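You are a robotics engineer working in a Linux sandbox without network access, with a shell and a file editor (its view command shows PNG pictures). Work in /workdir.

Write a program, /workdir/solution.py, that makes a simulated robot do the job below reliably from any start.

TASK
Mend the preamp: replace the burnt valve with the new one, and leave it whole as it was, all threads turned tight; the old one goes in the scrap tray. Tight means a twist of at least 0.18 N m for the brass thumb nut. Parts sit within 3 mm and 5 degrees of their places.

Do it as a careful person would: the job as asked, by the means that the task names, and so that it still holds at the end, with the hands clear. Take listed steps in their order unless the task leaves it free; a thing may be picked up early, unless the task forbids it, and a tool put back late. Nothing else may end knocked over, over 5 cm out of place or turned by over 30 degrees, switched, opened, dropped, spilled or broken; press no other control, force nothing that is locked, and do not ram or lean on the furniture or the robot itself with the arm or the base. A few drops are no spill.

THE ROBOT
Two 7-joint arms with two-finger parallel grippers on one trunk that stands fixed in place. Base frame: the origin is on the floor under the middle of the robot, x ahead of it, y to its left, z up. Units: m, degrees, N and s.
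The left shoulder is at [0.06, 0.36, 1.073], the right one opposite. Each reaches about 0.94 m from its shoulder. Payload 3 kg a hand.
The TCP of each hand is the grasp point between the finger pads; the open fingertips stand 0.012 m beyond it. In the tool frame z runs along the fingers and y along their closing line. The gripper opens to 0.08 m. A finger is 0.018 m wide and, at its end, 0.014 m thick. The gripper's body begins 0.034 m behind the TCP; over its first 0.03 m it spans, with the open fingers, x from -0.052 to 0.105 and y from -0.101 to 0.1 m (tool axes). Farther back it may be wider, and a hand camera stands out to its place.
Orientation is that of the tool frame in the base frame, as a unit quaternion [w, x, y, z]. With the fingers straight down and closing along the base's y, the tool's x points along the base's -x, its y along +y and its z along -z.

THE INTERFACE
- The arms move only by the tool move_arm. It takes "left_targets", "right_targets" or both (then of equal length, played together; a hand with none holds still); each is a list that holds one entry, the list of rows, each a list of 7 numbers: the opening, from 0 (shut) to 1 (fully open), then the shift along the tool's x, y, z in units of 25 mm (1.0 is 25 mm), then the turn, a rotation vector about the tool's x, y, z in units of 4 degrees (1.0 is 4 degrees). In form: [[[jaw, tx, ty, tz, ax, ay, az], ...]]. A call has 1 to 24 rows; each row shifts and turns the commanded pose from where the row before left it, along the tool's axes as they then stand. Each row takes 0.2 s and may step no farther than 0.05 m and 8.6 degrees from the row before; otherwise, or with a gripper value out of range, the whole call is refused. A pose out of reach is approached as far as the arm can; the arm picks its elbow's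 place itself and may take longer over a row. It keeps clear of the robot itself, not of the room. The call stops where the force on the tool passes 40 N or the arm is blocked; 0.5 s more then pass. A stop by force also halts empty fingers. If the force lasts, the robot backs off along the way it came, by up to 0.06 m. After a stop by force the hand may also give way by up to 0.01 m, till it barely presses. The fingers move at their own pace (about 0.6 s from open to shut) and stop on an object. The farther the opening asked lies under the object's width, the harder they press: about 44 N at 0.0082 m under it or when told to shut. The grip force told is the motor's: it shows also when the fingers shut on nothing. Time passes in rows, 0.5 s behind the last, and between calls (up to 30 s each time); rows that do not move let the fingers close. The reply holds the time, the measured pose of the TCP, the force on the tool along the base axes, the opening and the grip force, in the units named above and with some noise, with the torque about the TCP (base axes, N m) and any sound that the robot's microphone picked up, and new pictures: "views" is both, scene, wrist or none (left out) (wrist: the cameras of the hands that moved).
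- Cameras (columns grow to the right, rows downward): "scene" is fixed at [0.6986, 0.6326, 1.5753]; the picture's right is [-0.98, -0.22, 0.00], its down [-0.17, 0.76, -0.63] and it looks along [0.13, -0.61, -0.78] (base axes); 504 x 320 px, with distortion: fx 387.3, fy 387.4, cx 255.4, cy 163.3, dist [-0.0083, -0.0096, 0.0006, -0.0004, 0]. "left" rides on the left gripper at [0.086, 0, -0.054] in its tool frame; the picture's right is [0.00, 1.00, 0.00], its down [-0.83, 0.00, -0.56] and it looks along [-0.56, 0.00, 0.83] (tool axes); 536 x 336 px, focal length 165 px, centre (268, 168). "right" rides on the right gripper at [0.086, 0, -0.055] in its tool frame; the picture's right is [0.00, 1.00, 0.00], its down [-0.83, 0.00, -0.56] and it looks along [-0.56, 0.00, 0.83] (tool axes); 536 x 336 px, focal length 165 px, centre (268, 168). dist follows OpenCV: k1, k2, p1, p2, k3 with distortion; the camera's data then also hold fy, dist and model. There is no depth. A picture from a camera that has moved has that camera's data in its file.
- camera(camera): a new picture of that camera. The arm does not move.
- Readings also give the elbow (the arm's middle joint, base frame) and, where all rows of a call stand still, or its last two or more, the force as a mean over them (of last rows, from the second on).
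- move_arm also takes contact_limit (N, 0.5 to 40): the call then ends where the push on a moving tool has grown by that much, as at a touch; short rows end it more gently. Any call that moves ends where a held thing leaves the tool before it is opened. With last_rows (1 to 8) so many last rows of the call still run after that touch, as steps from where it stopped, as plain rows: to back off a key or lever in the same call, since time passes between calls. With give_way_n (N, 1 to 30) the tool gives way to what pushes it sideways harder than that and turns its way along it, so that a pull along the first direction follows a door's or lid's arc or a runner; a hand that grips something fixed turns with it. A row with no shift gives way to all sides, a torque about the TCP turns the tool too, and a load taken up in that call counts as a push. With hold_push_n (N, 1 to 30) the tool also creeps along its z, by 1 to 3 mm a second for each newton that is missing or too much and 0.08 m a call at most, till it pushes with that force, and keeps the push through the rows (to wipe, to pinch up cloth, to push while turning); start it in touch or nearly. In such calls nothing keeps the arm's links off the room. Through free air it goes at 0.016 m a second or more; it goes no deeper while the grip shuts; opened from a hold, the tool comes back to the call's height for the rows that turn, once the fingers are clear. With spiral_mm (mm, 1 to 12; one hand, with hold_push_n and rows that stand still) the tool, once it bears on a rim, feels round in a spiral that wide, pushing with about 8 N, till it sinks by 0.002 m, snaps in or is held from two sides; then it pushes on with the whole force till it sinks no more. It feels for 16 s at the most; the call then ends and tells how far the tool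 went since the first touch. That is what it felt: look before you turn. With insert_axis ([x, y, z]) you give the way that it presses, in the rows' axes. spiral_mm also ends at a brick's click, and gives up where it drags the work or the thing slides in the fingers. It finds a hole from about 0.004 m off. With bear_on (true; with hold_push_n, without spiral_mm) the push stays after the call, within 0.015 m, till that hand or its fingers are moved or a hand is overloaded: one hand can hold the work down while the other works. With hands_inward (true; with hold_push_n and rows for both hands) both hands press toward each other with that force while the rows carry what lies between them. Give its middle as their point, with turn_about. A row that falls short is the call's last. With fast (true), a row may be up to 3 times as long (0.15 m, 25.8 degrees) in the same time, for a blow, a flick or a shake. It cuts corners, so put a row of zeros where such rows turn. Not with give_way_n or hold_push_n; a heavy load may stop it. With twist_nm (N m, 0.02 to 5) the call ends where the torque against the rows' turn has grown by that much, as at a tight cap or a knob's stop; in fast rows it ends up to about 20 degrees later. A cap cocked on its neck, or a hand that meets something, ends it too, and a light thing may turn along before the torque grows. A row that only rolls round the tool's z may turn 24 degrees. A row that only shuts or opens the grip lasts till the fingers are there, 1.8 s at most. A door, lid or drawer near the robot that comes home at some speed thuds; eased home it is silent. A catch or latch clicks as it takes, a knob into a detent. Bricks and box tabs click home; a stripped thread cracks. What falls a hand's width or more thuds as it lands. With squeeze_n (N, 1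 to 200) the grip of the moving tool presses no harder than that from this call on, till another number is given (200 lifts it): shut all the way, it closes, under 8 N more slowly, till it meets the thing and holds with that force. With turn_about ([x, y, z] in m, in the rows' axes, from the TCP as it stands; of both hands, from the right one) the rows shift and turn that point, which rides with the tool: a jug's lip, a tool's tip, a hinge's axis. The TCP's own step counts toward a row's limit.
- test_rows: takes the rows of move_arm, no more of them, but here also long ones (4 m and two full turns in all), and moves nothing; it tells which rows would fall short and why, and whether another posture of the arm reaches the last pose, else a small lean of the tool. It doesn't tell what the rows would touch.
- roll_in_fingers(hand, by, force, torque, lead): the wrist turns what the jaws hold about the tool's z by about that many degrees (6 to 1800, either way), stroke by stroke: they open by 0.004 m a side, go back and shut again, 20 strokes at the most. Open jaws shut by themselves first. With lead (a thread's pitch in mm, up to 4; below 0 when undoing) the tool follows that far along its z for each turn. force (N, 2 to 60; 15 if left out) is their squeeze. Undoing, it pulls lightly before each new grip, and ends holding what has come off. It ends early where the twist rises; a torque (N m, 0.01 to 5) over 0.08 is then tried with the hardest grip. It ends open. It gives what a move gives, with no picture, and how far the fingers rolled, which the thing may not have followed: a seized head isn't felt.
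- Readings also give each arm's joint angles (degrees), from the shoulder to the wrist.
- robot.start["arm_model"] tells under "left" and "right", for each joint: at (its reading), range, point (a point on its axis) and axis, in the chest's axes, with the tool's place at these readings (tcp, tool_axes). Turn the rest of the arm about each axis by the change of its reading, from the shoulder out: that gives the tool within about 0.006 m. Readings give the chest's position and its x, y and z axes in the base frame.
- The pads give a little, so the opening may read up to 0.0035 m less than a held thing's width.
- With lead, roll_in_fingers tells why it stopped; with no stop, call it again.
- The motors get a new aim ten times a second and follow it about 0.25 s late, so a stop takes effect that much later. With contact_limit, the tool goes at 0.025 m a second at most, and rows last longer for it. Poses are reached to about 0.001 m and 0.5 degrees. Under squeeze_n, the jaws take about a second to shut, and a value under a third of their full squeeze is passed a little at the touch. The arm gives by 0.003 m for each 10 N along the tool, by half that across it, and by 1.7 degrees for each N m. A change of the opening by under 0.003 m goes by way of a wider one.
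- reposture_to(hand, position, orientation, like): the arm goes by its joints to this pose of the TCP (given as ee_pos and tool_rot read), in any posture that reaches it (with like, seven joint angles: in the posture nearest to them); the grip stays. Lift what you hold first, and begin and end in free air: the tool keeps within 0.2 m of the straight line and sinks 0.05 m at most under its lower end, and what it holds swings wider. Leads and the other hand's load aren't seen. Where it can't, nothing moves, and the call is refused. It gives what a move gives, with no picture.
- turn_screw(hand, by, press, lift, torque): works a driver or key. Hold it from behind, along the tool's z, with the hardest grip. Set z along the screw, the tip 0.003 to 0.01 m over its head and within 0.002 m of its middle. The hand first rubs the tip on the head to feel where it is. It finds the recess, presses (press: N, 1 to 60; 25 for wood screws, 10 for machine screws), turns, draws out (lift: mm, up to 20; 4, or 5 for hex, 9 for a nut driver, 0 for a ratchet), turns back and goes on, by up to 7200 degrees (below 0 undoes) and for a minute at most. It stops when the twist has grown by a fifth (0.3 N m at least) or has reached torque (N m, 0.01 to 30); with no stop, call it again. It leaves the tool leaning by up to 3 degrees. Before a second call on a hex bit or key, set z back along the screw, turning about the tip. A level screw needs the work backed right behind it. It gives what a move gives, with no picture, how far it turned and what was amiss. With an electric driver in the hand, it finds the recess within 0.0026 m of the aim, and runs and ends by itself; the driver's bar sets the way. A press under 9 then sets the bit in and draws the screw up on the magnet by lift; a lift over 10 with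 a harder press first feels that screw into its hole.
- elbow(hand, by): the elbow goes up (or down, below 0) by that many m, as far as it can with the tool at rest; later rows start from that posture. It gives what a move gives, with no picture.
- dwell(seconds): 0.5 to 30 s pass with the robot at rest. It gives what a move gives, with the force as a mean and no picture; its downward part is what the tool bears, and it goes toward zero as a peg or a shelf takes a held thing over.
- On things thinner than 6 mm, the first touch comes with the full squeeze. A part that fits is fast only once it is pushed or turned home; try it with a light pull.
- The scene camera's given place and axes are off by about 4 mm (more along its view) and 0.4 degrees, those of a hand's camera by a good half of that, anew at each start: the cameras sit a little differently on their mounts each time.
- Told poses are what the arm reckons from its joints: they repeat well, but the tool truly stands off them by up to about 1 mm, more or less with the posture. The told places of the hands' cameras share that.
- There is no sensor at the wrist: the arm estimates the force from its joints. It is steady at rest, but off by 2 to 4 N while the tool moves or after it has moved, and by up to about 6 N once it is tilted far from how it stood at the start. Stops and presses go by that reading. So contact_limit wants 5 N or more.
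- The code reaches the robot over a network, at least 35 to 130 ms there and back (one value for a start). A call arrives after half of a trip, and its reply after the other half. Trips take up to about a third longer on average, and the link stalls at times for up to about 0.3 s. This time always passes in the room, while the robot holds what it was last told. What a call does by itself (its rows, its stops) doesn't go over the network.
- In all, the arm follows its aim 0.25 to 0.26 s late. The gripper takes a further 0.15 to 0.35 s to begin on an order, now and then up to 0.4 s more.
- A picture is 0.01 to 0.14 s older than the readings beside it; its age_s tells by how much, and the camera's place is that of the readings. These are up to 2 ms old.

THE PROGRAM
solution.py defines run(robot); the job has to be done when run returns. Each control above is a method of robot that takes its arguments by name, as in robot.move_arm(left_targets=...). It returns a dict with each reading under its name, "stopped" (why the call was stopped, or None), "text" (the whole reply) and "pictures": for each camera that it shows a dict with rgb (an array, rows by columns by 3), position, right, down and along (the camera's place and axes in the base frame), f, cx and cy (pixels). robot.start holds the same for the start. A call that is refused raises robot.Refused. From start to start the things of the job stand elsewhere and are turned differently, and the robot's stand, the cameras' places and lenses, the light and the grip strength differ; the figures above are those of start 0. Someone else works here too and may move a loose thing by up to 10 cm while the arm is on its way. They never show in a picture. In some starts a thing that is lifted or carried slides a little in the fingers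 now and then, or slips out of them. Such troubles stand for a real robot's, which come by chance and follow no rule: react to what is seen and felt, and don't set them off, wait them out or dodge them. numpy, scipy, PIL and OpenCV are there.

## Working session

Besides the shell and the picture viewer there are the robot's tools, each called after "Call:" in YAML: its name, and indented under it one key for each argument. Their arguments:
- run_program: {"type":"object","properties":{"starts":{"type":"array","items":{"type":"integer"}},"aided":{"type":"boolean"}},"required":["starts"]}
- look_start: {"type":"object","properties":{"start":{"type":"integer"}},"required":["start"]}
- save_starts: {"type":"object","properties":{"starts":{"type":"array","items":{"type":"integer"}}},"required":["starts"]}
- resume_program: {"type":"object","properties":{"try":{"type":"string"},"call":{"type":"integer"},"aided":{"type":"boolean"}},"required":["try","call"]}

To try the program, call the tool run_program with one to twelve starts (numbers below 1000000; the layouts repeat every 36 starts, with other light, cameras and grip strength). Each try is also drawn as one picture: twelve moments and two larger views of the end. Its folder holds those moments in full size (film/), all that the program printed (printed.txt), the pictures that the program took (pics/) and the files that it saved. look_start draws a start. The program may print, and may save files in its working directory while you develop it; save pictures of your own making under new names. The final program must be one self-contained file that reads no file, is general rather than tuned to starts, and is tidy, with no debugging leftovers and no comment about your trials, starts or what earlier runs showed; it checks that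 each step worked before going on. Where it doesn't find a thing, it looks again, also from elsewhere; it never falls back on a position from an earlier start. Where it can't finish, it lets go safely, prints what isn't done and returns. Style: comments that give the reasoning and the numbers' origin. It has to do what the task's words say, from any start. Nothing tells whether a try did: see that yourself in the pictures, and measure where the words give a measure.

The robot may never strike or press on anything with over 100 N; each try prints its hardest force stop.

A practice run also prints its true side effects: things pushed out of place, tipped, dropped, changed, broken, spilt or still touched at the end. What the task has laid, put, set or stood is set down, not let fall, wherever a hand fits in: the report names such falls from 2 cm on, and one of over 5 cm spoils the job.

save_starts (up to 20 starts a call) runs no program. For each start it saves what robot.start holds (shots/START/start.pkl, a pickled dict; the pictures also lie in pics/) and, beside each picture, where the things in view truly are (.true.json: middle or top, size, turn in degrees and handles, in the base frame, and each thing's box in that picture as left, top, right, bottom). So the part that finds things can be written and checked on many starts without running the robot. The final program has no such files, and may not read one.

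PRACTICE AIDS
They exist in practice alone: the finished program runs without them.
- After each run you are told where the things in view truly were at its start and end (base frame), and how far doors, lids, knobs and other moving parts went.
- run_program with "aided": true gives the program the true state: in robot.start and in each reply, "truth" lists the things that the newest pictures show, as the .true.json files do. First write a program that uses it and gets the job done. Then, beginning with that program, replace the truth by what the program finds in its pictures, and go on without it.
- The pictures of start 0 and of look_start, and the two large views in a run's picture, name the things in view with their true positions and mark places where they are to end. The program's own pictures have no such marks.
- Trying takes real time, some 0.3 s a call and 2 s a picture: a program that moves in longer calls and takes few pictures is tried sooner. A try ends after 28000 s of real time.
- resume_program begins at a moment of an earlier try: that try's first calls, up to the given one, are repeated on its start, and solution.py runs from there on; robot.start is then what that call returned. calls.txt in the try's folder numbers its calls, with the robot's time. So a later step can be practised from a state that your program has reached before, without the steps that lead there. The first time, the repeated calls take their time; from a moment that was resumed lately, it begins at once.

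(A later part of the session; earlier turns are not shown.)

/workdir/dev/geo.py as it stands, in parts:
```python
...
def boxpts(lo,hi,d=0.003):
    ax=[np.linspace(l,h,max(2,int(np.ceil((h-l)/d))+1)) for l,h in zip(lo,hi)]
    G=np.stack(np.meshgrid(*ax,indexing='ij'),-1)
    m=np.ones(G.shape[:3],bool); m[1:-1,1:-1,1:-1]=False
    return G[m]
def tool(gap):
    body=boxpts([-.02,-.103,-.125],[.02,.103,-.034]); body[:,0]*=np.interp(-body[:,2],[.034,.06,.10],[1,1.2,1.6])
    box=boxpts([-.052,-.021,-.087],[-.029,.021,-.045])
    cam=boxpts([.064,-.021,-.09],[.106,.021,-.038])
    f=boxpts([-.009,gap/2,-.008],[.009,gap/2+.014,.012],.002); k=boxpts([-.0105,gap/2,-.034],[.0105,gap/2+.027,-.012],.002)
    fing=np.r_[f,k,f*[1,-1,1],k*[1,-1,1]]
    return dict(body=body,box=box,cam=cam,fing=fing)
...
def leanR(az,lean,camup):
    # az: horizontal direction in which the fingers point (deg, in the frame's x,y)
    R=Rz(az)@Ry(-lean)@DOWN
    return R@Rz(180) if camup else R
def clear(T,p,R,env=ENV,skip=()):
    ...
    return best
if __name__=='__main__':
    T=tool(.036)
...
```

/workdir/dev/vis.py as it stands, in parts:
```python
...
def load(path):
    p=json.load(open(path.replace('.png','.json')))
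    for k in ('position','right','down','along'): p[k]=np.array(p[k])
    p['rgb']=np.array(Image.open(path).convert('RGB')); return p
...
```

Call:
run_program:
  starts: [0,9,11]
  aided: true

```text
start 0: the program ran to its end; ended at 38 s after 10 calls; force stops 0; side effects: none; picture: runs/007_start0/film.png
truly, at the start (base frame, m): preamp middle [0.81, 0.107, 0.777], turned -98.0 degrees; valve cage middle [0.78, 0.131, 0.811], turned -98.0 degrees; new valve middle [0.815, 0.333, 0.75], turned -100.0 degrees; valve shield can middle [0.78, 0.131, 0.807], turned -98.0 degrees; brass thumb nut middle [0.789, 0.197, 0.787], turned -98.0 degrees; brass thumb nut middle [0.77, 0.066, 0.787], turned -98.0 degrees; scrap tray top [0.801, -0.172, 0.724], turned -99.0 degrees; spare valve tray middle [0.815, 0.333, 0.729], turned -100.0 degrees; preamp gain knob middle [0.73, 0.126, 0.747], turned to 47.0 degrees (shut 0.0, open 300.0)
truly, at the end (base frame, m): preamp middle [0.81, 0.107, 0.777], turned -98.0 degrees; valve cage middle [0.78, 0.131, 0.811], turned -98.0 degrees; new valve middle [0.815, 0.333, 0.75], turned -100.0 degrees; valve shield can middle [0.78, 0.131, 0.807], turned -98.0 degrees; brass thumb nut middle [0.789, 0.197, 0.787], turned -37.0 degrees; brass thumb nut middle [0.77, 0.066, 0.787], turned -98.0 degrees; scrap tray top [0.801, -0.172, 0.724], turned -99.0 degrees; spare valve tray middle [0.815, 0.333, 0.729], turned -100.0 degrees; preamp gain knob middle [0.73, 0.126, 0.747], turned to 47.0 degrees (shut 0.0, open 300.0); preamp bass knob middle [0.724, 0.081, 0.747], turned to 65.0 degrees (shut 0.0, open 300.0); preamp level knob middle [0.717, 0.037, 0.747], turned to 83.0 degrees (shut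 0.0, open 300.0)
truly, parts that move: preamp gain knob turns from 0 (shut) to 300 (open) degrees: 47 at the start, 47 to 47 on the way, 47 at the end; preamp bass knob turns from 0 (shut) to 300 (open) degrees: 65 at the start, 65 to 65 on the way, 65 at the end; preamp level knob turns from 0 (shut) to 300 (open) degrees: 83 at the start, 83 to 83 on the way, 83 at the end
e
go [0.789 0.197 0.803] err [ 0.4 -0.2 -0.1] [-0.26 -0.02  0.16] F [-0.3  0.  -1. ] T [-0.26  0.03  0.23] gap 0.0358 None
roll t 13.3 p [0.789  0.197  0.8027] yaw -75.8 F [-0.4 -0.6 -0.8] T [-0.15 -0.09  0.16] gap 0.0373 0.1  {'fingers rolled': -44.0, 'strokes': 1}
t: 13.3
left_ee_pos: [0.789, 0.197, 0.8027]
left_tool_rot: [0.002, 0.614, 0.789, 0.0]
left_force: [-0.4, -0.6, -0.8]
left_mean force: [-0.38, -0.49, -0.88]
left_torque: [-0.15, -0.09, 0.16]
left_finger_gap: 0.0373
left_gripper_force: 0.1
left_joint angles: [8.6, 55.5, 5.5, 73.3, -5.6, 51.3, -60.5]
l
   TRUE [('b nut', [0.789, 0.197, 0.787], -54.0, 0), ('b nut', [0.77, 0.066, 0.787], -98.0, 0)]
roll t 26.8 p [0.7885 0.1984 0.803 ] yaw -59.7 F [-4.3  2.2  0.6] T [-0.4  -0.14 -0.08] gap 0.0371 0.0 it turns too hard, or the strokes slip, at about 1.86 N m {'fingers rolled': -5.0, 'strokes': 2}
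t: 26.8
left_ee_pos: [0.7885, 0.1984, 0.803]
left_tool_rot: [0.026, 0.498, 0.867, -0.008]
left_force: [-4.3, 2.2, 0.6]
left_mean force: [-4.83, 2.58, 0.91]
left_torque: [-0.4, -0.14, -0.08]
left_finger_gap: 0.0371
left_gripper_force: 0.0
left_joint angles: [9.3, 53.9, 4.0, 76.8, -1.9, 46.8, -47.0]
l
   TRUE [('b nut', [0.789, 0.197, 0.787], -37.0, 0), ('b nut', [0.77, 0.066, 0.787], -98.0, 0)]
go [0.789 0.197 0.9  ] err [ 0.8 -0.9  0.5] [ 0.14  0.21 -0.1 ] F [-1.   0.5 -1.3] T [-0.28 -0.26  0.1 ] gap 0.0361 None
go [0.7  0.35 0.95] err [-1.  -0.1 -1.5] [0.11 0.   0.46] F [-0.2 -0.3 -1.5] T [-0.17 -0.04  0.08] gap 0.0361 None
roll t 37.9 p [0.699  0.3499 0.9486] yaw 0.3 F [ 0.   0.2 -1.7] T [-0.27  0.01  0.1 ] gap 0.0 0.1 the jaws are shut, and hold nothing {'fingers rolled': 0.0, 'strokes': 0}
t: 37.9
left_ee_pos: [0.699, 0.3499, 0.9486]
left_tool_rot: [0.0, -0.003, 1.0, 0.001]
left_force: [0.0, 0.2, -1.7]
left_mean force: [0.09, 0.04, -1.55]
left_torque: [-0.27, 0.01, 0.1]
left_finger_gap: 0.0
left_gripper_force: 0.1
left_joint angles: [6.4, 23.2, -6.0, 105.6, 2.9, 51.4, -0.6]
left_elbow: [0.26, 0.346, 1.3311]
right_ee_pos: [0.508, -0.1592, 1.1257]
right_tool_rot: [0.0, 0.0, 1.0, 0.0]
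right_force: [-0.1, -0.7, 2.0]
right_mean force: [-0.18, -0.59, 1.96]
right_torque: [0.2, -0.09, 0.08]
right_finger_gap: 0.08
right_gripper_force: 0.1
right_joint angles: [17.1, -11.9, 6.6, 123.7, 1.5, 68.1, 23.0]
right_elbow: [0.071, -0.3471, 1.3989]
chest position: [0.0001, -0.0, 1.0731]
chest axes: [[1.0, 0.0, 0.0], [0.0, 1.0, 0.0], [0.0, 0.0, 1.0]]
fingers rolled: 0.0
strokes: 0
stopped: the jaws are shut, and hold nothing

start 9: the program ran to its end; ended at 26 s after 16 calls; force stops 0; side effects: none; picture: runs/007_start9/film.png
truly, at the start (base frame, m): preamp middle [0.805, 0.113, 0.777], turned -91.0 degrees; valve cage middle [0.771, 0.134, 0.811], turned -91.0 degrees; new valve middle [0.806, 0.337, 0.75], turned -94.0 degrees; valve shield can middle [0.771, 0.134, 0.807], turned -91.0 degrees; brass thumb nut middle [0.772, 0.2, 0.787], turned -91.0 degrees; brass thumb nut middle [0.77, 0.068, 0.787], turned -91.0 degrees; scrap tray top [0.801, -0.116, 0.724], turned -68.0 degrees; preamp level knob middle [0.722, 0.032, 0.747], turned to 83.0 degrees (shut 0.0, open 300.0); preamp bass knob middle [0.722, 0.077, 0.747], turned to 65.0 degrees (shut 0.0, open 300.0); scrap tray middle [0.801, -0.116, 0.734], turned -68.0 degrees
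truly, at the end (base frame, m): preamp middle [0.805, 0.113, 0.777], turned -91.0 degrees; valve cage middle [0.771, 0.134, 0.811], turned -91.0 degrees; new valve middle [0.806, 0.337, 0.75], turned -94.0 degrees; valve shield can middle [0.771, 0.134, 0.807], turned -91.0 degrees; brass thumb nut middle [0.772, 0.2, 0.787], turned -97.0 degrees; brass thumb nut middle [0.77, 0.068, 0.787], turned -91.0 degrees; scrap tray top [0.801, -0.116, 0.724], turned -68.0 degrees; preamp gain knob middle [0.723, 0.122, 0.747], turned to 47.0 degrees (shut 0.0, open 300.0); preamp bass knob middle [0.722, 0.077, 0.747], turned to 65.0 degrees (shut 0.0, open 300.0); spare valve tray middle [0.806, 0.337, 0.729], turned -94.0 degrees; preamp level knob middle [0.722, 0.032, 0.747], turned to 83.0 degrees (shut 0.0, open 300.0); scrap tray middle [0.801, -0.116, 0.734], turned -68.0 degrees; preamp leaflet middle [1.194, 0.073, 0.853], turned -92.0 degrees
truly, parts that move: preamp level knob turns from 0 (shut) to 300 (open) degrees: 83 at the start, 83 to 83 on the way, 83 at the end; preamp bass knob turns from 0 (shut) to 300 (open) degrees: 65 at the start, 65 to 65 on the way, 65 at the end; preamp gain knob turns from 0 (shut) to 300 (open) degrees: 47 at the start, 47 to 47 on the way, 47 at the end
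go [0.772 0.2   0.88 ] err [-0.2 -0.2 -0.1] [-0.1  -0.06 -0.  ] F [-0.3 -0.8 -1.1] T [ 0.22 -0.37  0.4 ] gap 0.0364 None
go [0.772 0.2   0.825] err [1.1 0.1 1.1] [-0.13 -0.22  0.16] F [-0.5 -0.3  0.5] T [ 0.17 -0.38  0.04] gap 0.0364 None
go [0.772 0.2   0.803] err [-0.6  0.2 -0.2] [0.29 0.19 0.16] F [-0.1 -1.3  0.8] T [ 0.43 -0.31  0.2 ] gap 0.0364 None
grip t 7.2 p [0.7721 0.1995 0.8027] yaw -112.8 F [ 0.4 -1.  -0.3] T [ 0.21 -0.28  0.26] gap 0.0231 40.2  
turn t 9.0 p [0.7717 0.1995 0.8028] yaw -69.1 F [ 0.2 -0.2  0.4] T [0.15 0.06 0.08] gap 0.0231 40.1  
open t 10.3 p [0.7717 0.1994 0.8029] yaw -91.6 F [-0.8 -1.  -0.8] T [ 0.29 -0.17  0.25] gap 0.0361 0.0  
   TRUE [('b nut', [0.772, 0.2, 0.787], -47.0, 0), ('b nut', [0.77, 0.068, 0.787], -91.0, 0)]
go [0.772 0.2   0.803] err [ 0.1  0.7 -0.2] [ 0.   -0.    0.65] F [-1.  -0.7  0.5] T [ 0.44 -0.41  0.28] gap 0.0291 None
 t 11.5 p [0.7721 0.2007 0.8028] yaw -91.0 F [-1.  -0.7  0.5] T [ 0.44 -0.41  0.28] gap 0.0291 0.1  
rack 0.0015 t 15.1 p [0.7721 0.1996 0.803 ] yaw -91.0 F [ 0.3  0.4 -1.8] T [-0.07 -0.36 -0.03] gap 0.0291 0.0  
   TRUE [(' cage', [0.771, 0.134, 0.811], -91.0, 0), ('b nut', [0.772, 0.2, 0.787], -54.0, 0), ('b nut', [0.77, 0.068, 0.787], -91.0, 0)]
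rack 0.002 t 18.7 p [0.7718 0.2004 0.8029] yaw -91.0 F [-0.5 -0.4 -1.8] T [ 0.11 -0.3   0.02] gap 0.0291 0.0  
   TRUE [(' cage', [0.771, 0.134, 0.811], -91.0, 0), ('b nut', [0.772, 0.2, 0.787], -62.0, 0), ('b nut', [0.77, 0.068, 0.787], -91.0, 0)]
rack 0.0025 t 22.3 p [0.772  0.1993 0.8029] yaw -91.0 F [-0.1 -1.2 -1.1] T [ 0.29 -0.38  0.09] gap 0.0291 0.1  
   TRUE [(' cage', [0.771, 0.134, 0.811], -91.0, 0), ('b nut', [0.772, 0.2, 0.787], -89.0, 0), ('b nut', [0.77, 0.068, 0.787], -91.0, 0)]
rack 0.003 t 25.9 p [0.772  0.2    0.8028] yaw -91.0 F [-1.2 -0.6  0.2] T [ 0.14 -0.26 -0.11] gap 0.0291 0.1  
   TRUE [(' cage', [0.771, 0.134, 0.811], -91.0, 0), ('b nut', [0.772, 0.2, 0.787], -97.0, 0), ('b nut', [0.77, 0.068, 0.787], -91.0, 0)]

start 11: the program ran to its end; ended at 35 s after 26 calls; force stops 0; side effects: none; picture: runs/007_start11/film.png
truly, at the start (base frame, m): preamp middle [0.807, 0.11, 0.777], turned -90.0 degrees; valve cage middle [0.774, 0.13, 0.811], turned -90.0 degrees; new valve middle [0.798, 0.352, 0.75], turned -98.0 degrees; valve shield can middle [0.774, 0.13, 0.807], turned -90.0 degrees; brass thumb nut middle [0.774, 0.196, 0.787], turned -90.0 degrees; brass thumb nut middle [0.773, 0.064, 0.787], turned -90.0 degrees; scrap tray top [0.802, -0.119, 0.724], turned -84.0 degrees; spare valve tray middle [0.798, 0.352, 0.729], turned -98.0 degrees; scrap tray middle [0.802, -0.119, 0.734], turned -84.0 degrees; preamp level knob middle [0.725, 0.028, 0.747], turned to 83.0 degrees (shut 0.0, open 300.0); preamp gain knob middle [0.725, 0.118, 0.747], turned to 47.0 degrees (shut 0.0, open 300.0); preamp bass knob middle [0.725, 0.073, 0.747], turned to 65.0 degrees (shut 0.0, open 300.0)
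truly, at the end (base frame, m): preamp middle [0.807, 0.11, 0.777], turned -90.0 degrees; valve cage middle [0.774, 0.13, 0.811], turned -90.0 degrees; new valve middle [0.798, 0.352, 0.75], turned -98.0 degrees; valve shield can middle [0.774, 0.13, 0.807], turned -90.0 degrees; brass thumb nut middle [0.774, 0.196, 0.787], turned 4.0 degrees; brass thumb nut middle [0.773, 0.064, 0.787], turned -90.0 degrees; scrap tray top [0.802, -0.119, 0.724], turned -84.0 degrees; preamp gain knob middle [0.725, 0.118, 0.747], turned to 47.0 degrees (shut 0.0, open 300.0); preamp bass knob middle [0.725, 0.073, 0.747], turned to 65.0 degrees (shut 0.0, open 300.0); preamp level knob middle [0.725, 0.028, 0.747], turned to 83.0 degrees (shut 0.0, open 300.0); spare valve tray middle [0.798, 0.352, 0.729], turned -98.0 degrees; scrap tray middle [0.802, -0.119, 0.734], turned -84.0 degrees; preamp leaflet middle [1.165, 0.076, 0.853], turned -94.0 degrees
truly, parts that move: preamp level knob turns from 0 (shut) to 300 (open) degrees: 83 at the start, 83 to 83 on the way, 83 at the end; preamp gain knob turns from 0 (shut) to 300 (open) degrees: 47 at the start, 47 to 47 on the way, 47 at the end; preamp bass knob turns from 0 (shut) to 300 (open) degrees: 65 at the start, 65 to 65 on the way, 65 at the end
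p [0.7735 0.1955 0.8028] yaw -89.8 F [ 0.5 -0.4  0. ] T [0.2  0.03 0.01] gap 0.0361 0.1  
   TRUE [('b nut', [0.774, 0.196, 0.787], -46.0, 0), ('b nut', [0.773, 0.064, 0.787], -90.0, 0)]
go [0.774 0.196 0.818] err [ 0.1 -0.1 -1.3] [0. 0. 0.] F [ 0.1 -0.9  0.3] T [0.08 0.12 0.03] gap 0.0361 None
tip [0.009 0.    0.012]
go [0.782  0.1897 0.8136] err [-0.2  0.2 -0.3] [-0.01  0.15 -0.24] F [-0.7 -0.5 -0.9] T [-0.1   0.2   0.03] gap 0.0 None
go [0.782  0.1897 0.8036] err [-0.4 -0.7  5.4] [-0.01  0.15 -0.24] F [-0.2 -0.1  0.7] T [0.21 0.33 0.06] gap 0.0 stopped in row 8 (left hand): the force on the tool changed by as much as was asked; the commanded pose now lies on the row's line, as far along as the tool got
z 0.7953910527848926
crank t 20.4 p [0.7823 0.1904 0.8091] yaw -90.1 F [-0.8 -1.   0.5] T [0.01 0.22 0.04] gap 0.0 28.4  
   TRUE [(' cage', [0.774, 0.13, 0.811], -90.0, 0), ('b nut', [0.774, 0.196, 0.787], 1.0, 0), ('b nut', [0.773, 0.064, 0.787], -90.0, 0)]
crank90 t 21.8 p [0.7738 0.1972 0.8097] yaw -90.1 F [ 0.1  0.1 -0.8] T [ 0.08  0.2  -0.01] gap 0.0 28.5  
   TRUE [(' cage', [0.774, 0.13, 0.811], -90.0, 0), ('b nut', [0.774, 0.196, 0.787], 4.0, 0), ('b nut', [0.773, 0.064, 0.787], -90.0, 0)]
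crank-90 t 23.2 p [0.7823 0.1898 0.8092] yaw -90.1 F [-1.8  0.3  0. ] T [-0.13  0.17  0.09] gap 0.0 28.4  
crank t 26.4 p [0.7818 0.1894 0.8102] yaw -90.1 F [ 0.3 -2.1 -1.2] T [0.43 0.19 0.04] gap 0.0 29.0  
   TRUE [(' cage', [0.774, 0.13, 0.811], -90.0, 0), ('b nut', [0.774, 0.196, 0.787], 4.0, 0), ('b nut', [0.773, 0.064, 0.787], -90.0, 0)]
crank90 t 27.8 p [0.7743 0.1976 0.8097] yaw -90.1 F [ 0.9  0.3 -0.8] T [0.01 0.21 0.22] gap 0.0 29.1  
   TRUE [(' cage', [0.774, 0.13, 0.811], -90.0, 0), ('b nut', [0.774, 0.196, 0.787], 4.0, 0), ('b nut', [0.773, 0.064, 0.787], -90.0, 0)]
crank-90 t 29.2 p [0.7814 0.19   0.8103] yaw -90.1 F [ 0.3  0.2 -0.7] T [0.01 0.3  0.14] gap 0.0 28.6  
crank t 32.4 p [0.7823 0.1898 0.8108] yaw -90.1 F [-0.9 -0.6 -0.7] T [ 0.01 -0.02  0.07] gap 0.0 28.7  
   TRUE [(' cage', [0.774, 0.13, 0.811], -90.0, 0), ('b nut', [0.774, 0.196, 0.787], 4.0, 0), ('b nut', [0.773, 0.064, 0.787], -90.0, 0)]
crank90 t 33.8 p [0.7735 0.1975 0.8117] yaw -90.1 F [-0.7 -0.1 -1.1] T [0.1  0.01 0.  ] gap 0.0 29.0  
   TRUE [(' cage', [0.774, 0.13, 0.811], -90.0, 0), ('b nut', [0.774, 0.196, 0.787], 4.0, 0), ('b nut', [0.773, 0.064, 0.787], -90.0, 0)]
crank-90 t 35.2 p [0.7826 0.1897 0.8111] yaw -90.1 F [-0.8  0.  -1.6] T [-0.16  0.24  0.05] gap 0.0 28.4
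```

```bash
cd /workdir; ls -d --full-time runs/00[7-9]*/printed.txt
```

```text
-rw-r--r-- 1 agent agent 2737 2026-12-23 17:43:25.554086720 +0000 runs/007_start0/printed.txt
-rw-r--r-- 1 agent agent 3069 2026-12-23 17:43:19.750086981 +0000 runs/007_start11/printed.txt
-rw-r--r-- 1 agent agent 1984 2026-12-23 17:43:06.306087584 +0000 runs/007_start9/printed.txt
```

```bash
cd /workdir/dev; python3 - <<'E'
import re
s=open('geo.py').read()
s=s.replace("""    f=boxpts([-.009,gap/2,-.008],[.009,gap/2+.014,.012],.002); k=boxpts([-.0105,gap/2,-.034],[.0105,gap/2+.027,-.012],.002)
    fing=np.r_[f,k,f*[1,-1,1],k*[1,-1,1]]""","""    f=boxpts([-1,0,-.034],[1,1,.012],1)
    G=np.array([[x*np.interp(-z,[.007,.034],[.009,.0105]),gap/2+y*np.interp(-z,[.007,.025],[.0148,.027]),z] for x in np.linspace(-1,1,9) for y in np.linspace(0,1,9) for z in np.arange(-.034,.0121,.002)])
    fing=np.r_[G,G*[1,-1,1]]""").replace("[1,1.2,1.6]","[.9,1.15,1.6]")
s=s[:s.index("if __name__")]
open('geo.py','w').write(s)
E
cat > g2.py <<'E'
from geo import *
T=tool(.033)
als=range(10,61,5); print(' '*16+''.join(f'{a:13d}' for a in als))
for camup in (1,):
  for lean in (35,40,45,50,55,58):
    for z,out in ((.797,.006),(.797,.009),(.800,.006),(.802,.003)):
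        t=np.radians(lean); row=''
        hs=np.arange(.785,.7951,.0005); tz=out*np.sin(t)-(hs-z)*np.cos(t); tx=out*np.cos(t)+(hs-z)*np.sin(t)
        marg=np.minimum(.012-tz,.0085-abs(tx))
        for al in als:
            az=90+al; d=np.array([np.cos(np.radians(az)),np.sin(np.radians(az)),0])
            c,w=clear(T,np.array([.066,0,z])-out*d,leanR(az,lean,camup),skip=[('fing','flange'),('fing','chassis')])
            row+=f'{c*1000:4.0f} {w[:8]:8s}'
        print(f'{lean:3d} {z:.3f} {out:.3f} ',row,'len',(marg>0).sum()*.5,'marg',round(marg.max()*1000,1))
E
python3 g2.py
cat > kin.py <<'E'
import numpy as np,pickle
from scipy.spatial.transform import Rotation as Rot
S=pickle.load(open('/workdir/shots/0/start.pkl','rb'))
def fk(side,q,M=S['arm_model']):
    m=M[side]; R=np.eye(3); t=np.array([0,0,1.073]); ax=[];pt=[]
    for i in range(7):
        a=np.array(m['axis'][i]);a=a/np.linalg.norm(a); p=np.array(m['point'][i])
        ax.append(R@a); pt.append(R@p+t)
        Ri=Rot.from_rotvec(a*np.radians(q[i]-m['at'][i])).as_matrix()
        t=t+R@(p-Ri@p); R=R@Ri
    P=R@np.array(m['tcp'])+t; Rt=R@np.array(m['tool_axes']).T
    J=np.array([np.r_[np.cross(a,P-p),a] for a,p in zip(ax,pt)]).T
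    return P,Rt,J,pt
def ik(side,p,R,q0,it=60):
    q=np.array(q0,float); rg=np.array(S['arm_model'][side]['range'])
    for _ in range(it):
        P,Rt,J,_p=fk(side,q); e=np.r_[p-P,0.2*Rot.from_matrix(R@Rt.T).as_rotvec()]; J=J*np.array([1,1,1,.2,.2,.2])[:,None]
        if np.linalg.norm(e)<1e-5: break
        dq=np.degrees(J.T@np.linalg.solve(J@J.T+1e-5*np.eye(6),e)); dq*=min(1,15/abs(dq).max())
        q=np.clip(q+dq,rg[:,0]+3,rg[:,1]-3)
    return q,np.linalg.norm(e),np.linalg.svd(J)[1][-1]
E
cat > g3.py <<'E'
from geo import *; from kin import *
rng=np.random.default_rng(0)
for nut,dl in (([.77,.066,.797],-8),([.784,.033,.797],13),([.743,.065,.797],-21),([.79,.04,.797],20)):
  print(nut,dl)
  for lean in (40,50):
    res=[]
    for k in range(40):
        q0=np.array([20,40,rng.uniform(-60,60),80,rng.uniform(-150,150),20,rng.uniform(-200,110)])
        Q=[];sv=[];ok=True
        for al in (35,27,19,27,35,43,51):
            q0,e,s=ik('right',np.array(nut),leanR(dl+al,lean,1),q0,30)
            if e>1e-4: ok=False;break
            Q.append(q0);sv.append(s)
        if ok: Q=np.array(Q); res.append((np.abs(Q[-1]-Q[2]).max(),min(sv),Q[4],Q[-1]-Q[2]))
    res.sort(key=lambda r:r[0])
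    for r in res[:2]+res[len(res)//2:len(res)//2+1]: print('  ',lean,len(res),round(r[0]),round(r[1],3),r[2].round(),r[3].round())
E
python3 g3.py
```

```text
                           10           15           20           25           30           35           40           45           50           55           60
 35 0.797 0.006    -7 body/cag  -3 body/cag  -0 body/cag   4 body/cag   8 body/cag   9 fing/cag   6 body/tra   1 body/tra  -2 body/tra  -5 body/tra  -7 body/tra len 8.5 marg 5.6
 35 0.797 0.009    -4 body/cag  -1 body/cag   3 body/cag   7 body/cag   9 fing/cag  10 fing/cag   9 body/tra   2 body/tra  -2 body/tra  -3 body/tra  -6 body/tra len 6.5 marg 3.4
 35 0.800 0.006    -7 body/cag  -3 body/cag  -0 body/cag   4 body/cag   8 body/cag   9 fing/cag   7 body/tra   3 body/tra  -1 body/tra  -3 body/tra  -6 body/tra len 5.5 marg 4.5
 35 0.802 0.003    -7 body/cag  -6 body/cag  -2 body/cag   1 body/cag   5 body/cag   7 fing/cag   7 body/tra   3 body/tra  -1 body/tra  -3 body/tra  -6 body/tra len 6.0 marg 4.5
 40 0.797 0.006    -4 body/cag  -0 body/cag   3 body/cag   7 body/cag   8 fing/cag   8 fing/cag   9 body/tra   2 body/tra  -2 body/tra  -4 body/tra  -7 body/tra len 9.0 marg 5.8
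 40 0.797 0.009    -1 body/cag   2 body/cag   6 body/cag   8 fing/cag   9 fing/cag  10 fing/cag  11 fing/cag   5 body/tra  -1 body/tra  -3 body/tra  -6 body/tra len 6.5 marg 3.5
 40 0.800 0.006    -4 body/cag  -0 body/cag   3 body/cag   7 body/cag   8 fing/cag   8 fing/cag   9 fing/cag   4 body/tra  -0 body/tra  -3 body/tra  -6 body/tra len 6.0 marg 4.3
 40 0.802 0.003    -6 body/cag  -3 body/cag   0 body/cag   4 body/cag   6 fing/cag   7 fing/cag   8 fing/cag   3 body/tra  -1 body/tra  -3 body/tra  -6 body/tra len 6.5 marg 4.7
 45 0.797 0.006    -1 body/cag   2 fing/cag   5 fing/cag   7 fing/cag   7 fing/cag   8 fing/cag   9 fing/cag   5 body/tra  -1 body/tra  -4 body/tra  -7 body/tra len 9.0 marg 6.0
 45 0.797 0.009     0 fing/cag   4 fing/cag   8 fing/cag   8 fing/cag   9 fing/cag  10 fing/cag  11 fing/cag   8 body/tra   0 body/tra  -2 body/tra  -6 body/tra len 6.0 marg 3.9
 45 0.800 0.006    -1 body/cag   2 fing/cag   5 fing/cag   7 fing/cag   7 fing/cag   8 fing/cag   9 fing/cag   5 body/tra   1 body/tra  -3 body/tra  -6 body/tra len 6.0 marg 4.2
 45 0.802 0.003    -4 body/cag  -0 body/cag   3 fing/cag   6 fing/cag   6 fing/cag   7 fing/cag   7 fing/cag   5 body/tra  -0 body/tra  -3 body/tra  -6 body/tra len 7.0 marg 4.9
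 50 0.797 0.006    -0 fing/cag   3 fing/cag   7 fing/cag   7 fing/cag   7 fing/cag   8 fing/cag   9 fing/cag   8 body/tra   0 body/tra  -3 body/tra  -6 body/tra len 10.0 marg 6.1
 50 0.797 0.009     2 fing/cag   5 fing/cag   8 fing/cag   8 fing/cag   9 fing/cag  10 fing/cag  11 box/chas  10 box/chas   3 body/tra  -1 body/tra  -5 body/tra len 6.0 marg 3.8
 50 0.800 0.006    -0 fing/cag   3 fing/cag   7 fing/cag   7 fing/cag   7 fing/cag   8 fing/cag   9 fing/cag   8 body/tra   2 body/tra  -2 body/tra  -5 body/tra len 7.0 marg 4.2
 50 0.802 0.003    -1 fing/cag   2 fing/cag   5 fing/cag   6 fing/cag   6 fing/cag   6 fing/cag   7 fing/cag   6 body/tra   1 body/tra  -2 body/tra  -6 body/tra len 7.0 marg 5.1
 55 0.797 0.006     1 fing/cag   4 fing/cag   7 fing/cag   7 fing/cag   7 fing/cag   7 box/chas   4 box/chas   4 box/chas   3 body/tra  -2 body/tra  -6 body/tra len 10.5 marg 5.9
 55 0.797 0.009     3 fing/cag   6 fing/cag   8 fing/cag   8 fing/cag   9 fing/cag   9 box/chas   5 box/chas   4 box/chas   4 box/chas  -0 body/tra  -5 body/tra len 6.5 marg 3.5
 55 0.800 0.006     1 fing/cag   4 fing/cag   7 fing/cag   7 fing/cag   7 fing/cag   8 fing/cag   7 box/chas   7 box/chas   3 body/tra  -1 body/tra  -5 body/tra len 7.5 marg 4.2
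 55 0.802 0.003    -0 fing/cag   2 fing/cag   5 fing/cag   6 fing/cag   6 fing/cag   6 fing/cag   7 fing/cag   8 body/tra   2 body/tra  -2 body/tra  -6 body/tra len 5.5 marg 4.5
 58 0.797 0.006     2 fing/cag   5 fing/cag   7 fing/cag   7 fing/cag   7 fing/cag   5 box/chas   1 box/chas   1 box/chas   1 box/chas  -1 body/tra  -6 body/tra len 10.5 marg 5.9
 58 0.797 0.009     3 fing/cag   7 fing/cag   8 fing/cag   8 fing/cag   9 fing/cag   7 box/chas   2 box/chas   1 box/chas   1 box/chas   1 box/chas  -4 body/tra len 6.5 marg 3.3
 58 0.800 0.006     2 fing/cag   5 fing/cag   7 fing/cag   7 fing/cag   7 fing/cag   6 box/chas   4 box/chas   4 box/chas   4 box/chas  -1 body/tra  -5 body/tra len 8.5 marg 4.3
 58 0.802 0.003    -0 fing/cag   3 fing/cag   6 fing/cag   6 fing/cag   6 fing/cag   6 box/chas   6 box/chas   6 box/chas   2 body/tra  -1 body/tra  -5 body/tra len 5.0 marg 4.2
[0.77, 0.066, 0.797] -8
   40 15 42 0.063 [  33.   63.   -4.   77.   -8.   -0. -167.] [-33.  -0.  41.   0. -18.  -3. -42.]
   40 15 42 0.061 [  32.   63.   -3.   77.  -13.    0. -163.] [-32.   0.  41.  -0. -17.  -3. -42.]
   40 15 52 0.046 [  22.   64.    8.   72.  -50.    5. -136.] [-26.   7.  34.   0.  -2.  -4. -52.]
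   50 21 52 0.042 [  38.   66.  -12.   78.  -11.  -14. -158.] [-43.  -2.  52.  -3. -43.  -4. -29.]
   50 21 52 0.038 [  38.   67.  -14.   78.  -17.  -14. -150.] [-42.  -1.  52.  -5. -43.  -4. -30.]
   50 21 60 0.037 [  35.   67.    1.   75.   31.  -14. -206.] [-47.  -8.  60.   6. -52.  -9. -28.]
[0.784, 0.033, 0.797] 13
   40 4 65 0.045 [  -5.   76.   43.   72.  -59.   13. -175.] [-18.  17.  34.  -2.  12.  16. -65.]
   40 4 67 0.046 [  -7.   78.   47.   71.  -65.   15. -173.] [-15.  16.  29.  -2.  17.  13. -67.]
   40 4 67 0.051 [ -10.   82.   53.   70.  -74.   19. -171.] [-10.  15.  23.  -1.  22.  10. -67.]
   50 16 24 0.031 [  7.  69.  35.  77.  33.  -6. 105.] [-19.   3.  17.   2. -21.  24. -19.]
   50 16 24 0.031 [  7.  69.  35.  77.  33.  -6. 105.] [-19.   3.  17.   2. -21.  24. -19.]
   50 16 31 0.016 [30. 63.  2. 69. 92. 12. 76.] [ -7.  -5.  -2.   7. -16.  31.  -9.]
[0.743, 0.065, 0.797] -21
   40 19 34 0.05 [  5.  67.  37.  76. -98.  29. -99.] [ -9.   4.   3.   1.   1. -22. -34.]
   40 19 34 0.043 [ 13.  62.  23.  76. -88.  22. -98.] [-10.   4.   6.   1.   0. -22. -34.]
   40 19 35 0.038 [  25.   59.    5.   77.  -71.   13. -102.] [-14.   3.  11.   2.  -2. -19. -35.]
   50 21 24 0.04 [  58.   68.  -38.   85.  -21.  -11. -116.] [-23.  -6.  21.  -2. -24. -23. -20.]
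   50 21 27 0.047 [  58.   68.  -35.   86.  -10.  -12. -128.] [-27.  -9.  27.  -0. -27. -22. -23.]
   50 21 44 0.058 [  57.   68.  -29.   85.   20.  -11. -159.] [-37. -16.  44.   4. -32. -23. -34.]
[0.79, 0.04, 0.797] 20
   40 2 28 0.054 [ 45.  68. -26.  66.  84.  31.  98.] [-10.  -1.   5.  -6.  -3.  23. -28.]
   40 2 28 0.054 [ 45.  68. -26.  66.  84.  31.  98.] [-10.  -1.   5.  -6.  -3.  23. -28.]
   40 2 28 0.054 [ 45.  68. -26.  66.  84.  31.  98.] [-10.  -1.   5.  -6.  -3.  23. -28.]
   50 18 28 0.041 [  5.  71.  37.  74.  27.   1. 105.] [-15.   4.  13.  -3. -17.  28. -20.]
   50 18 28 0.041 [  5.  71.  37.  74.  27.   1. 105.] [-15.   4.  13.  -3. -17.  28. -20.]
   50 18 31 0.03 [33. 64. -5. 67. 90. 22. 78.] [ -7.  -1.  -2.   0. -15.  31. -10.]
```

```bash
cd /workdir; cat > dev/lib2.py <<'E'
import numpy as np, cv2
from scipy.spatial.transform import Rotation as Rot
np.set_printoptions(suppress=True,linewidth=200)
def quat_to_R(q): return Rot.from_quat([q[1],q[2],q[3],q[0]]).as_matrix()
def R_to_quat(R):
    x,y,z,w=Rot.from_matrix(R).as_quat(); return [float(w),float(x),float(y),float(z)]
DOWN=np.diag([-1.,1.,-1.]); UP=np.array([0,0,1.])
def Rz(d): return Rot.from_euler('z',d,degrees=True).as_matrix()
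def Ry(d): return Rot.from_euler('y',d,degrees=True).as_matrix()
def leanR(az,lean=0,camup=False):
    R=Rz(az)@Ry(-lean)@DOWN
    return R@Rz(180) if camup else R
def hd(a): return np.array([np.cos(np.radians(a)),np.sin(np.radians(a)),0])
class Hand:
    def __init__(s,robot,side):
        s.robot=robot; s.side=side; s.take(robot.start); s.jaw=s.gap if robot.start[side+'_gripper_force']<3 else 0; s.sync(); s.model=robot.start.get('arm_model',{}).get(side)
    def sync(s): s.ap=s.p.copy(); s.aR=s.R.copy()
    def take(s,r):
        k=s.side+'_'; s.r=r; s.p=np.array(r[k+'ee_pos']); s.R=quat_to_R(r[k+'tool_rot']); s.F=np.array(r.get(k+'mean force',r[k+'force'])); s.T=np.array(r[k+'torque']); s.gap=r[k+'finger_gap']; s.q=np.array(r[k+'joint angles']); return r
    def play(s,way,**kw):
        for i in range(0,len(way),24):
            rows=[]
            for jaw,p,R in way[i:i+24]:
                rows.append([float(np.clip(jaw/0.08,0,1))]+np.round(s.aR.T@(p-s.ap)/0.025,9).tolist()+np.round(np.degrees(Rot.from_matrix(s.aR.T@R).as_rotvec())/4,9).tolist())
                s.ap,s.aR,s.jaw=np.array(p,float),R,jaw
            r=s.take(s.robot.move_arm(**{s.side+'_targets':[rows]},**kw))
            if r['stopped'] or 'hold_push_n' in kw or 'give_way_n' in kw or np.linalg.norm(s.p-s.ap)>0.006: s.sync()
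            if r['stopped']: break
        return r
    def line(s,p,R=None,step=0.04,ang=7.5,jaw=None):
        R=s.aR if R is None else R; jaw=s.jaw if jaw is None else jaw; p=np.array(p,float)
        w=Rot.from_matrix(s.aR.T@R).as_rotvec()
        n=max(1,int(np.ceil(max(np.linalg.norm(p-s.ap)/step,np.degrees(np.linalg.norm(w))/ang)-1e-6)))
        return [(jaw,s.ap+(p-s.ap)*i/n,s.aR@Rot.from_rotvec(w*i/n).as_matrix()) for i in range(1,n+1)]
    def go(s,p,R=None,step=0.04,ang=7.5,jaw=None,tag='go',**kw):
        R=s.aR if R is None else R
        r=s.play(s.line(p,R,step,ang,jaw),**kw); s.st(tag,np.array(p),R); return r
    def grip(s,jaw,tag='grip',**kw):
        r=s.play([(jaw,s.ap,s.aR)],**kw); s.st(tag); return r
    def dwell(s,t=0.5,tag='dwell'): s.take(s.robot.dwell(seconds=t)); s.st(tag)
    def st(s,tag,p=None,R=None):
        if not tag: return
        p=s.ap if p is None else p; R=s.aR if R is None else R; r=s.r
        ex={k:v for k,v in r.items() if not k.startswith(('left','right','chest')) and k not in('text','truth','pictures','t','stopped')}
        print(tag,'t',r['t'],s.p,'e',np.round((s.p-p)*1000,1),np.round(np.degrees(Rot.from_matrix(s.R@R.T).as_rotvec()),1),'F',s.F.round(1),'T',s.T,'gap',s.gap,r[s.side+'_gripper_force'],(r['stopped'] or '')[:150],ex or '')
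    def look(s): return s.robot.camera(camera=s.side)['pictures'][s.side]
    def tr(s,*names):
        r=s.robot.camera(camera=s.side)
        print('   TRUE',[(t['name'][-9:],t.get('centre'),t.get('yaw'),t.get('tilt')) for t in r['truth'] if any(t['name'].endswith(n) for n in names)]); return r
    def fk(s,q):
        m=s.model; R=np.eye(3); t=np.array(s.r['chest position']); ax=[];pt=[]
        for i in range(7):
            a=np.array(m['axis'][i]);a=a/np.linalg.norm(a); p=np.array(m['point'][i])
            ax.append(R@a); pt.append(R@p+t)
            Ri=cv2.Rodrigues(a*np.radians(q[i]-m['at'][i]))[0]
            t=t+R@(p-Ri@p); R=R@Ri
        P=R@np.array(m['tcp'])+t; ax=np.array(ax)
        return P,R@np.array(m['tool_axes']).T,np.r_[np.cross(ax,P-np.array(pt)).T,0.2*ax.T]
    def ik(s,p,R,q0,it=30,margin=8):
        q=np.array(q0,float); rg=np.array(s.model['range'])
        for _ in range(it):
            P,Rt,J=s.fk(q); e=np.r_[p-P,0.2*cv2.Rodrigues(R@Rt.T)[0].ravel()]
            if np.linalg.norm(e)<2e-4: return q
            dq=np.degrees(J.T@np.linalg.solve(J@J.T+1e-5*np.eye(6),e)); dq*=min(1,20/abs(dq).max())
            q=np.clip(q+dq,rg[:,0]+margin,rg[:,1]-margin)
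    def posture(s,poses):
        best=None; sg=1 if s.side=='right' else -1
        for j3 in (-30,0,30):
          for j5,j7 in ((-90,-100),(-45,-140),(0,-180),(45,100),(90,80)):
            q=[20,60,j3,75,j5,15,j7]; Q=[]
            for p,R in poses:
                q=s.ik(p,R,q)
                if q is None: break
                Q.append(q)
            else:
                c=np.linalg.norm(np.diff(Q,axis=0),axis=1).sum()
                if best is None or c<best[0]: best=(c,Q)
        return best
    def repose(s,p,R,like=None):
        kw={} if like is None else dict(like=[float(v) for v in like])
        s.take(s.robot.reposture_to(hand=s.side,position=[float(v) for v in p],orientation=R_to_quat(R),**kw)); s.ap,s.aR=np.array(p,float),R; s.st('repose'); print('   q',s.q)
def things(r,name): return [t for t in r['truth'] if t['name']==name and 'centre' in t]
E
cat > dev/e6.py <<'E'
def run(robot):
    L=Hand(robot,'left'); H=Hand(robot,'right')
    nuts=sorted([np.array(t['centre']) for t in things(robot.start,'brass thumb nut')],key=lambda c:-c[1])
    yaw=things(robot.start,'preamp')[0]['yaw']; dl=yaw+90
    if yaw==-91:
        H=L; n=nuts[0]; a0,a1=yaw-27,yaw+27; pose=lambda a,z:(np.array([n[0],n[1],z]),leanR(a)); z0=0.803; rise=0; names=('nut',)
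        H.go(*pose(a0,0.88),jaw=0.034); H.go(*pose(a0,0.825)); H.go(*pose(a0,z0),step=0.008)
    else:
        n=nuts[1]; a0,a1=dl+17,dl+45; pose=lambda a,z:(np.array([n[0],n[1],z])-0.006*hd(a),leanR(a,50,True)); z0=0.797; rise=1
        L.go([0.5,0.4,1.05])
        am=(a0+a1)/2
        c,Q=H.posture([pose(am,z0+.08),pose(am,z0),pose(a0,z0),pose(a1,z0)]); print(c,np.round(Q))
        H.grip(0.034)
        p,R=pose(am,z0+.08); H.repose(p,R,Q[0]); H.look()
        H.go(*pose(am,z0+.02),step=.02); H.go(*pose(am,z0),step=.005); print(H.q); H.dwell(); H.look()
        H.go(*pose(a0,z0)); print(H.q); H.dwell()
    m=int(np.ceil((a1-a0)/7.5)); A=np.linspace(a0,a1,m+1)
    H.grip(0.); H.dwell()
    for a in A[1:]: H.go(*pose(a,z0),tag='turn')
    print(H.q); H.tr('nut','preamp')
    tot=a1-a0
    def stroke(tot):
        z=z0+rise*tot/360e3
        return [(0.033,H.ap if False else pose(a1,z)[0],pose(a1,z)[1])]+[(0.033,*pose(a,z)) for a in A[-2::-1]]+[(0.021,*pose(a0,z))]+[(0.021,*pose(a,z+rise*(a-a0)/360e3)) for a in A[1:]]
    k=0
    N=360*9 if yaw in(-91,-98) else 300
    while tot<N:
        H.play(stroke(tot)); tot+=a1-a0; k+=1
        if k<4 or k%10==0: H.st(f'stroke {k} {tot}'); print('   q',H.q)
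        if k%10==0: H.tr('nut','preamp')
        if tot>360*4.8 and (k%3==0 or rise==0):
            p=H.ap.copy(); H.dwell(tag=''); F0=H.F
            H.go(p+0.0025*UP,tag=''); H.dwell(tag=f'pull {tot} F0 {F0}')
            H.tr('nut')
            H.go(p,tag='')
    H.tr('nut','preamp')
E
cat dev/lib2.py dev/e6.py > solution.py
```

```text
(no output)
```

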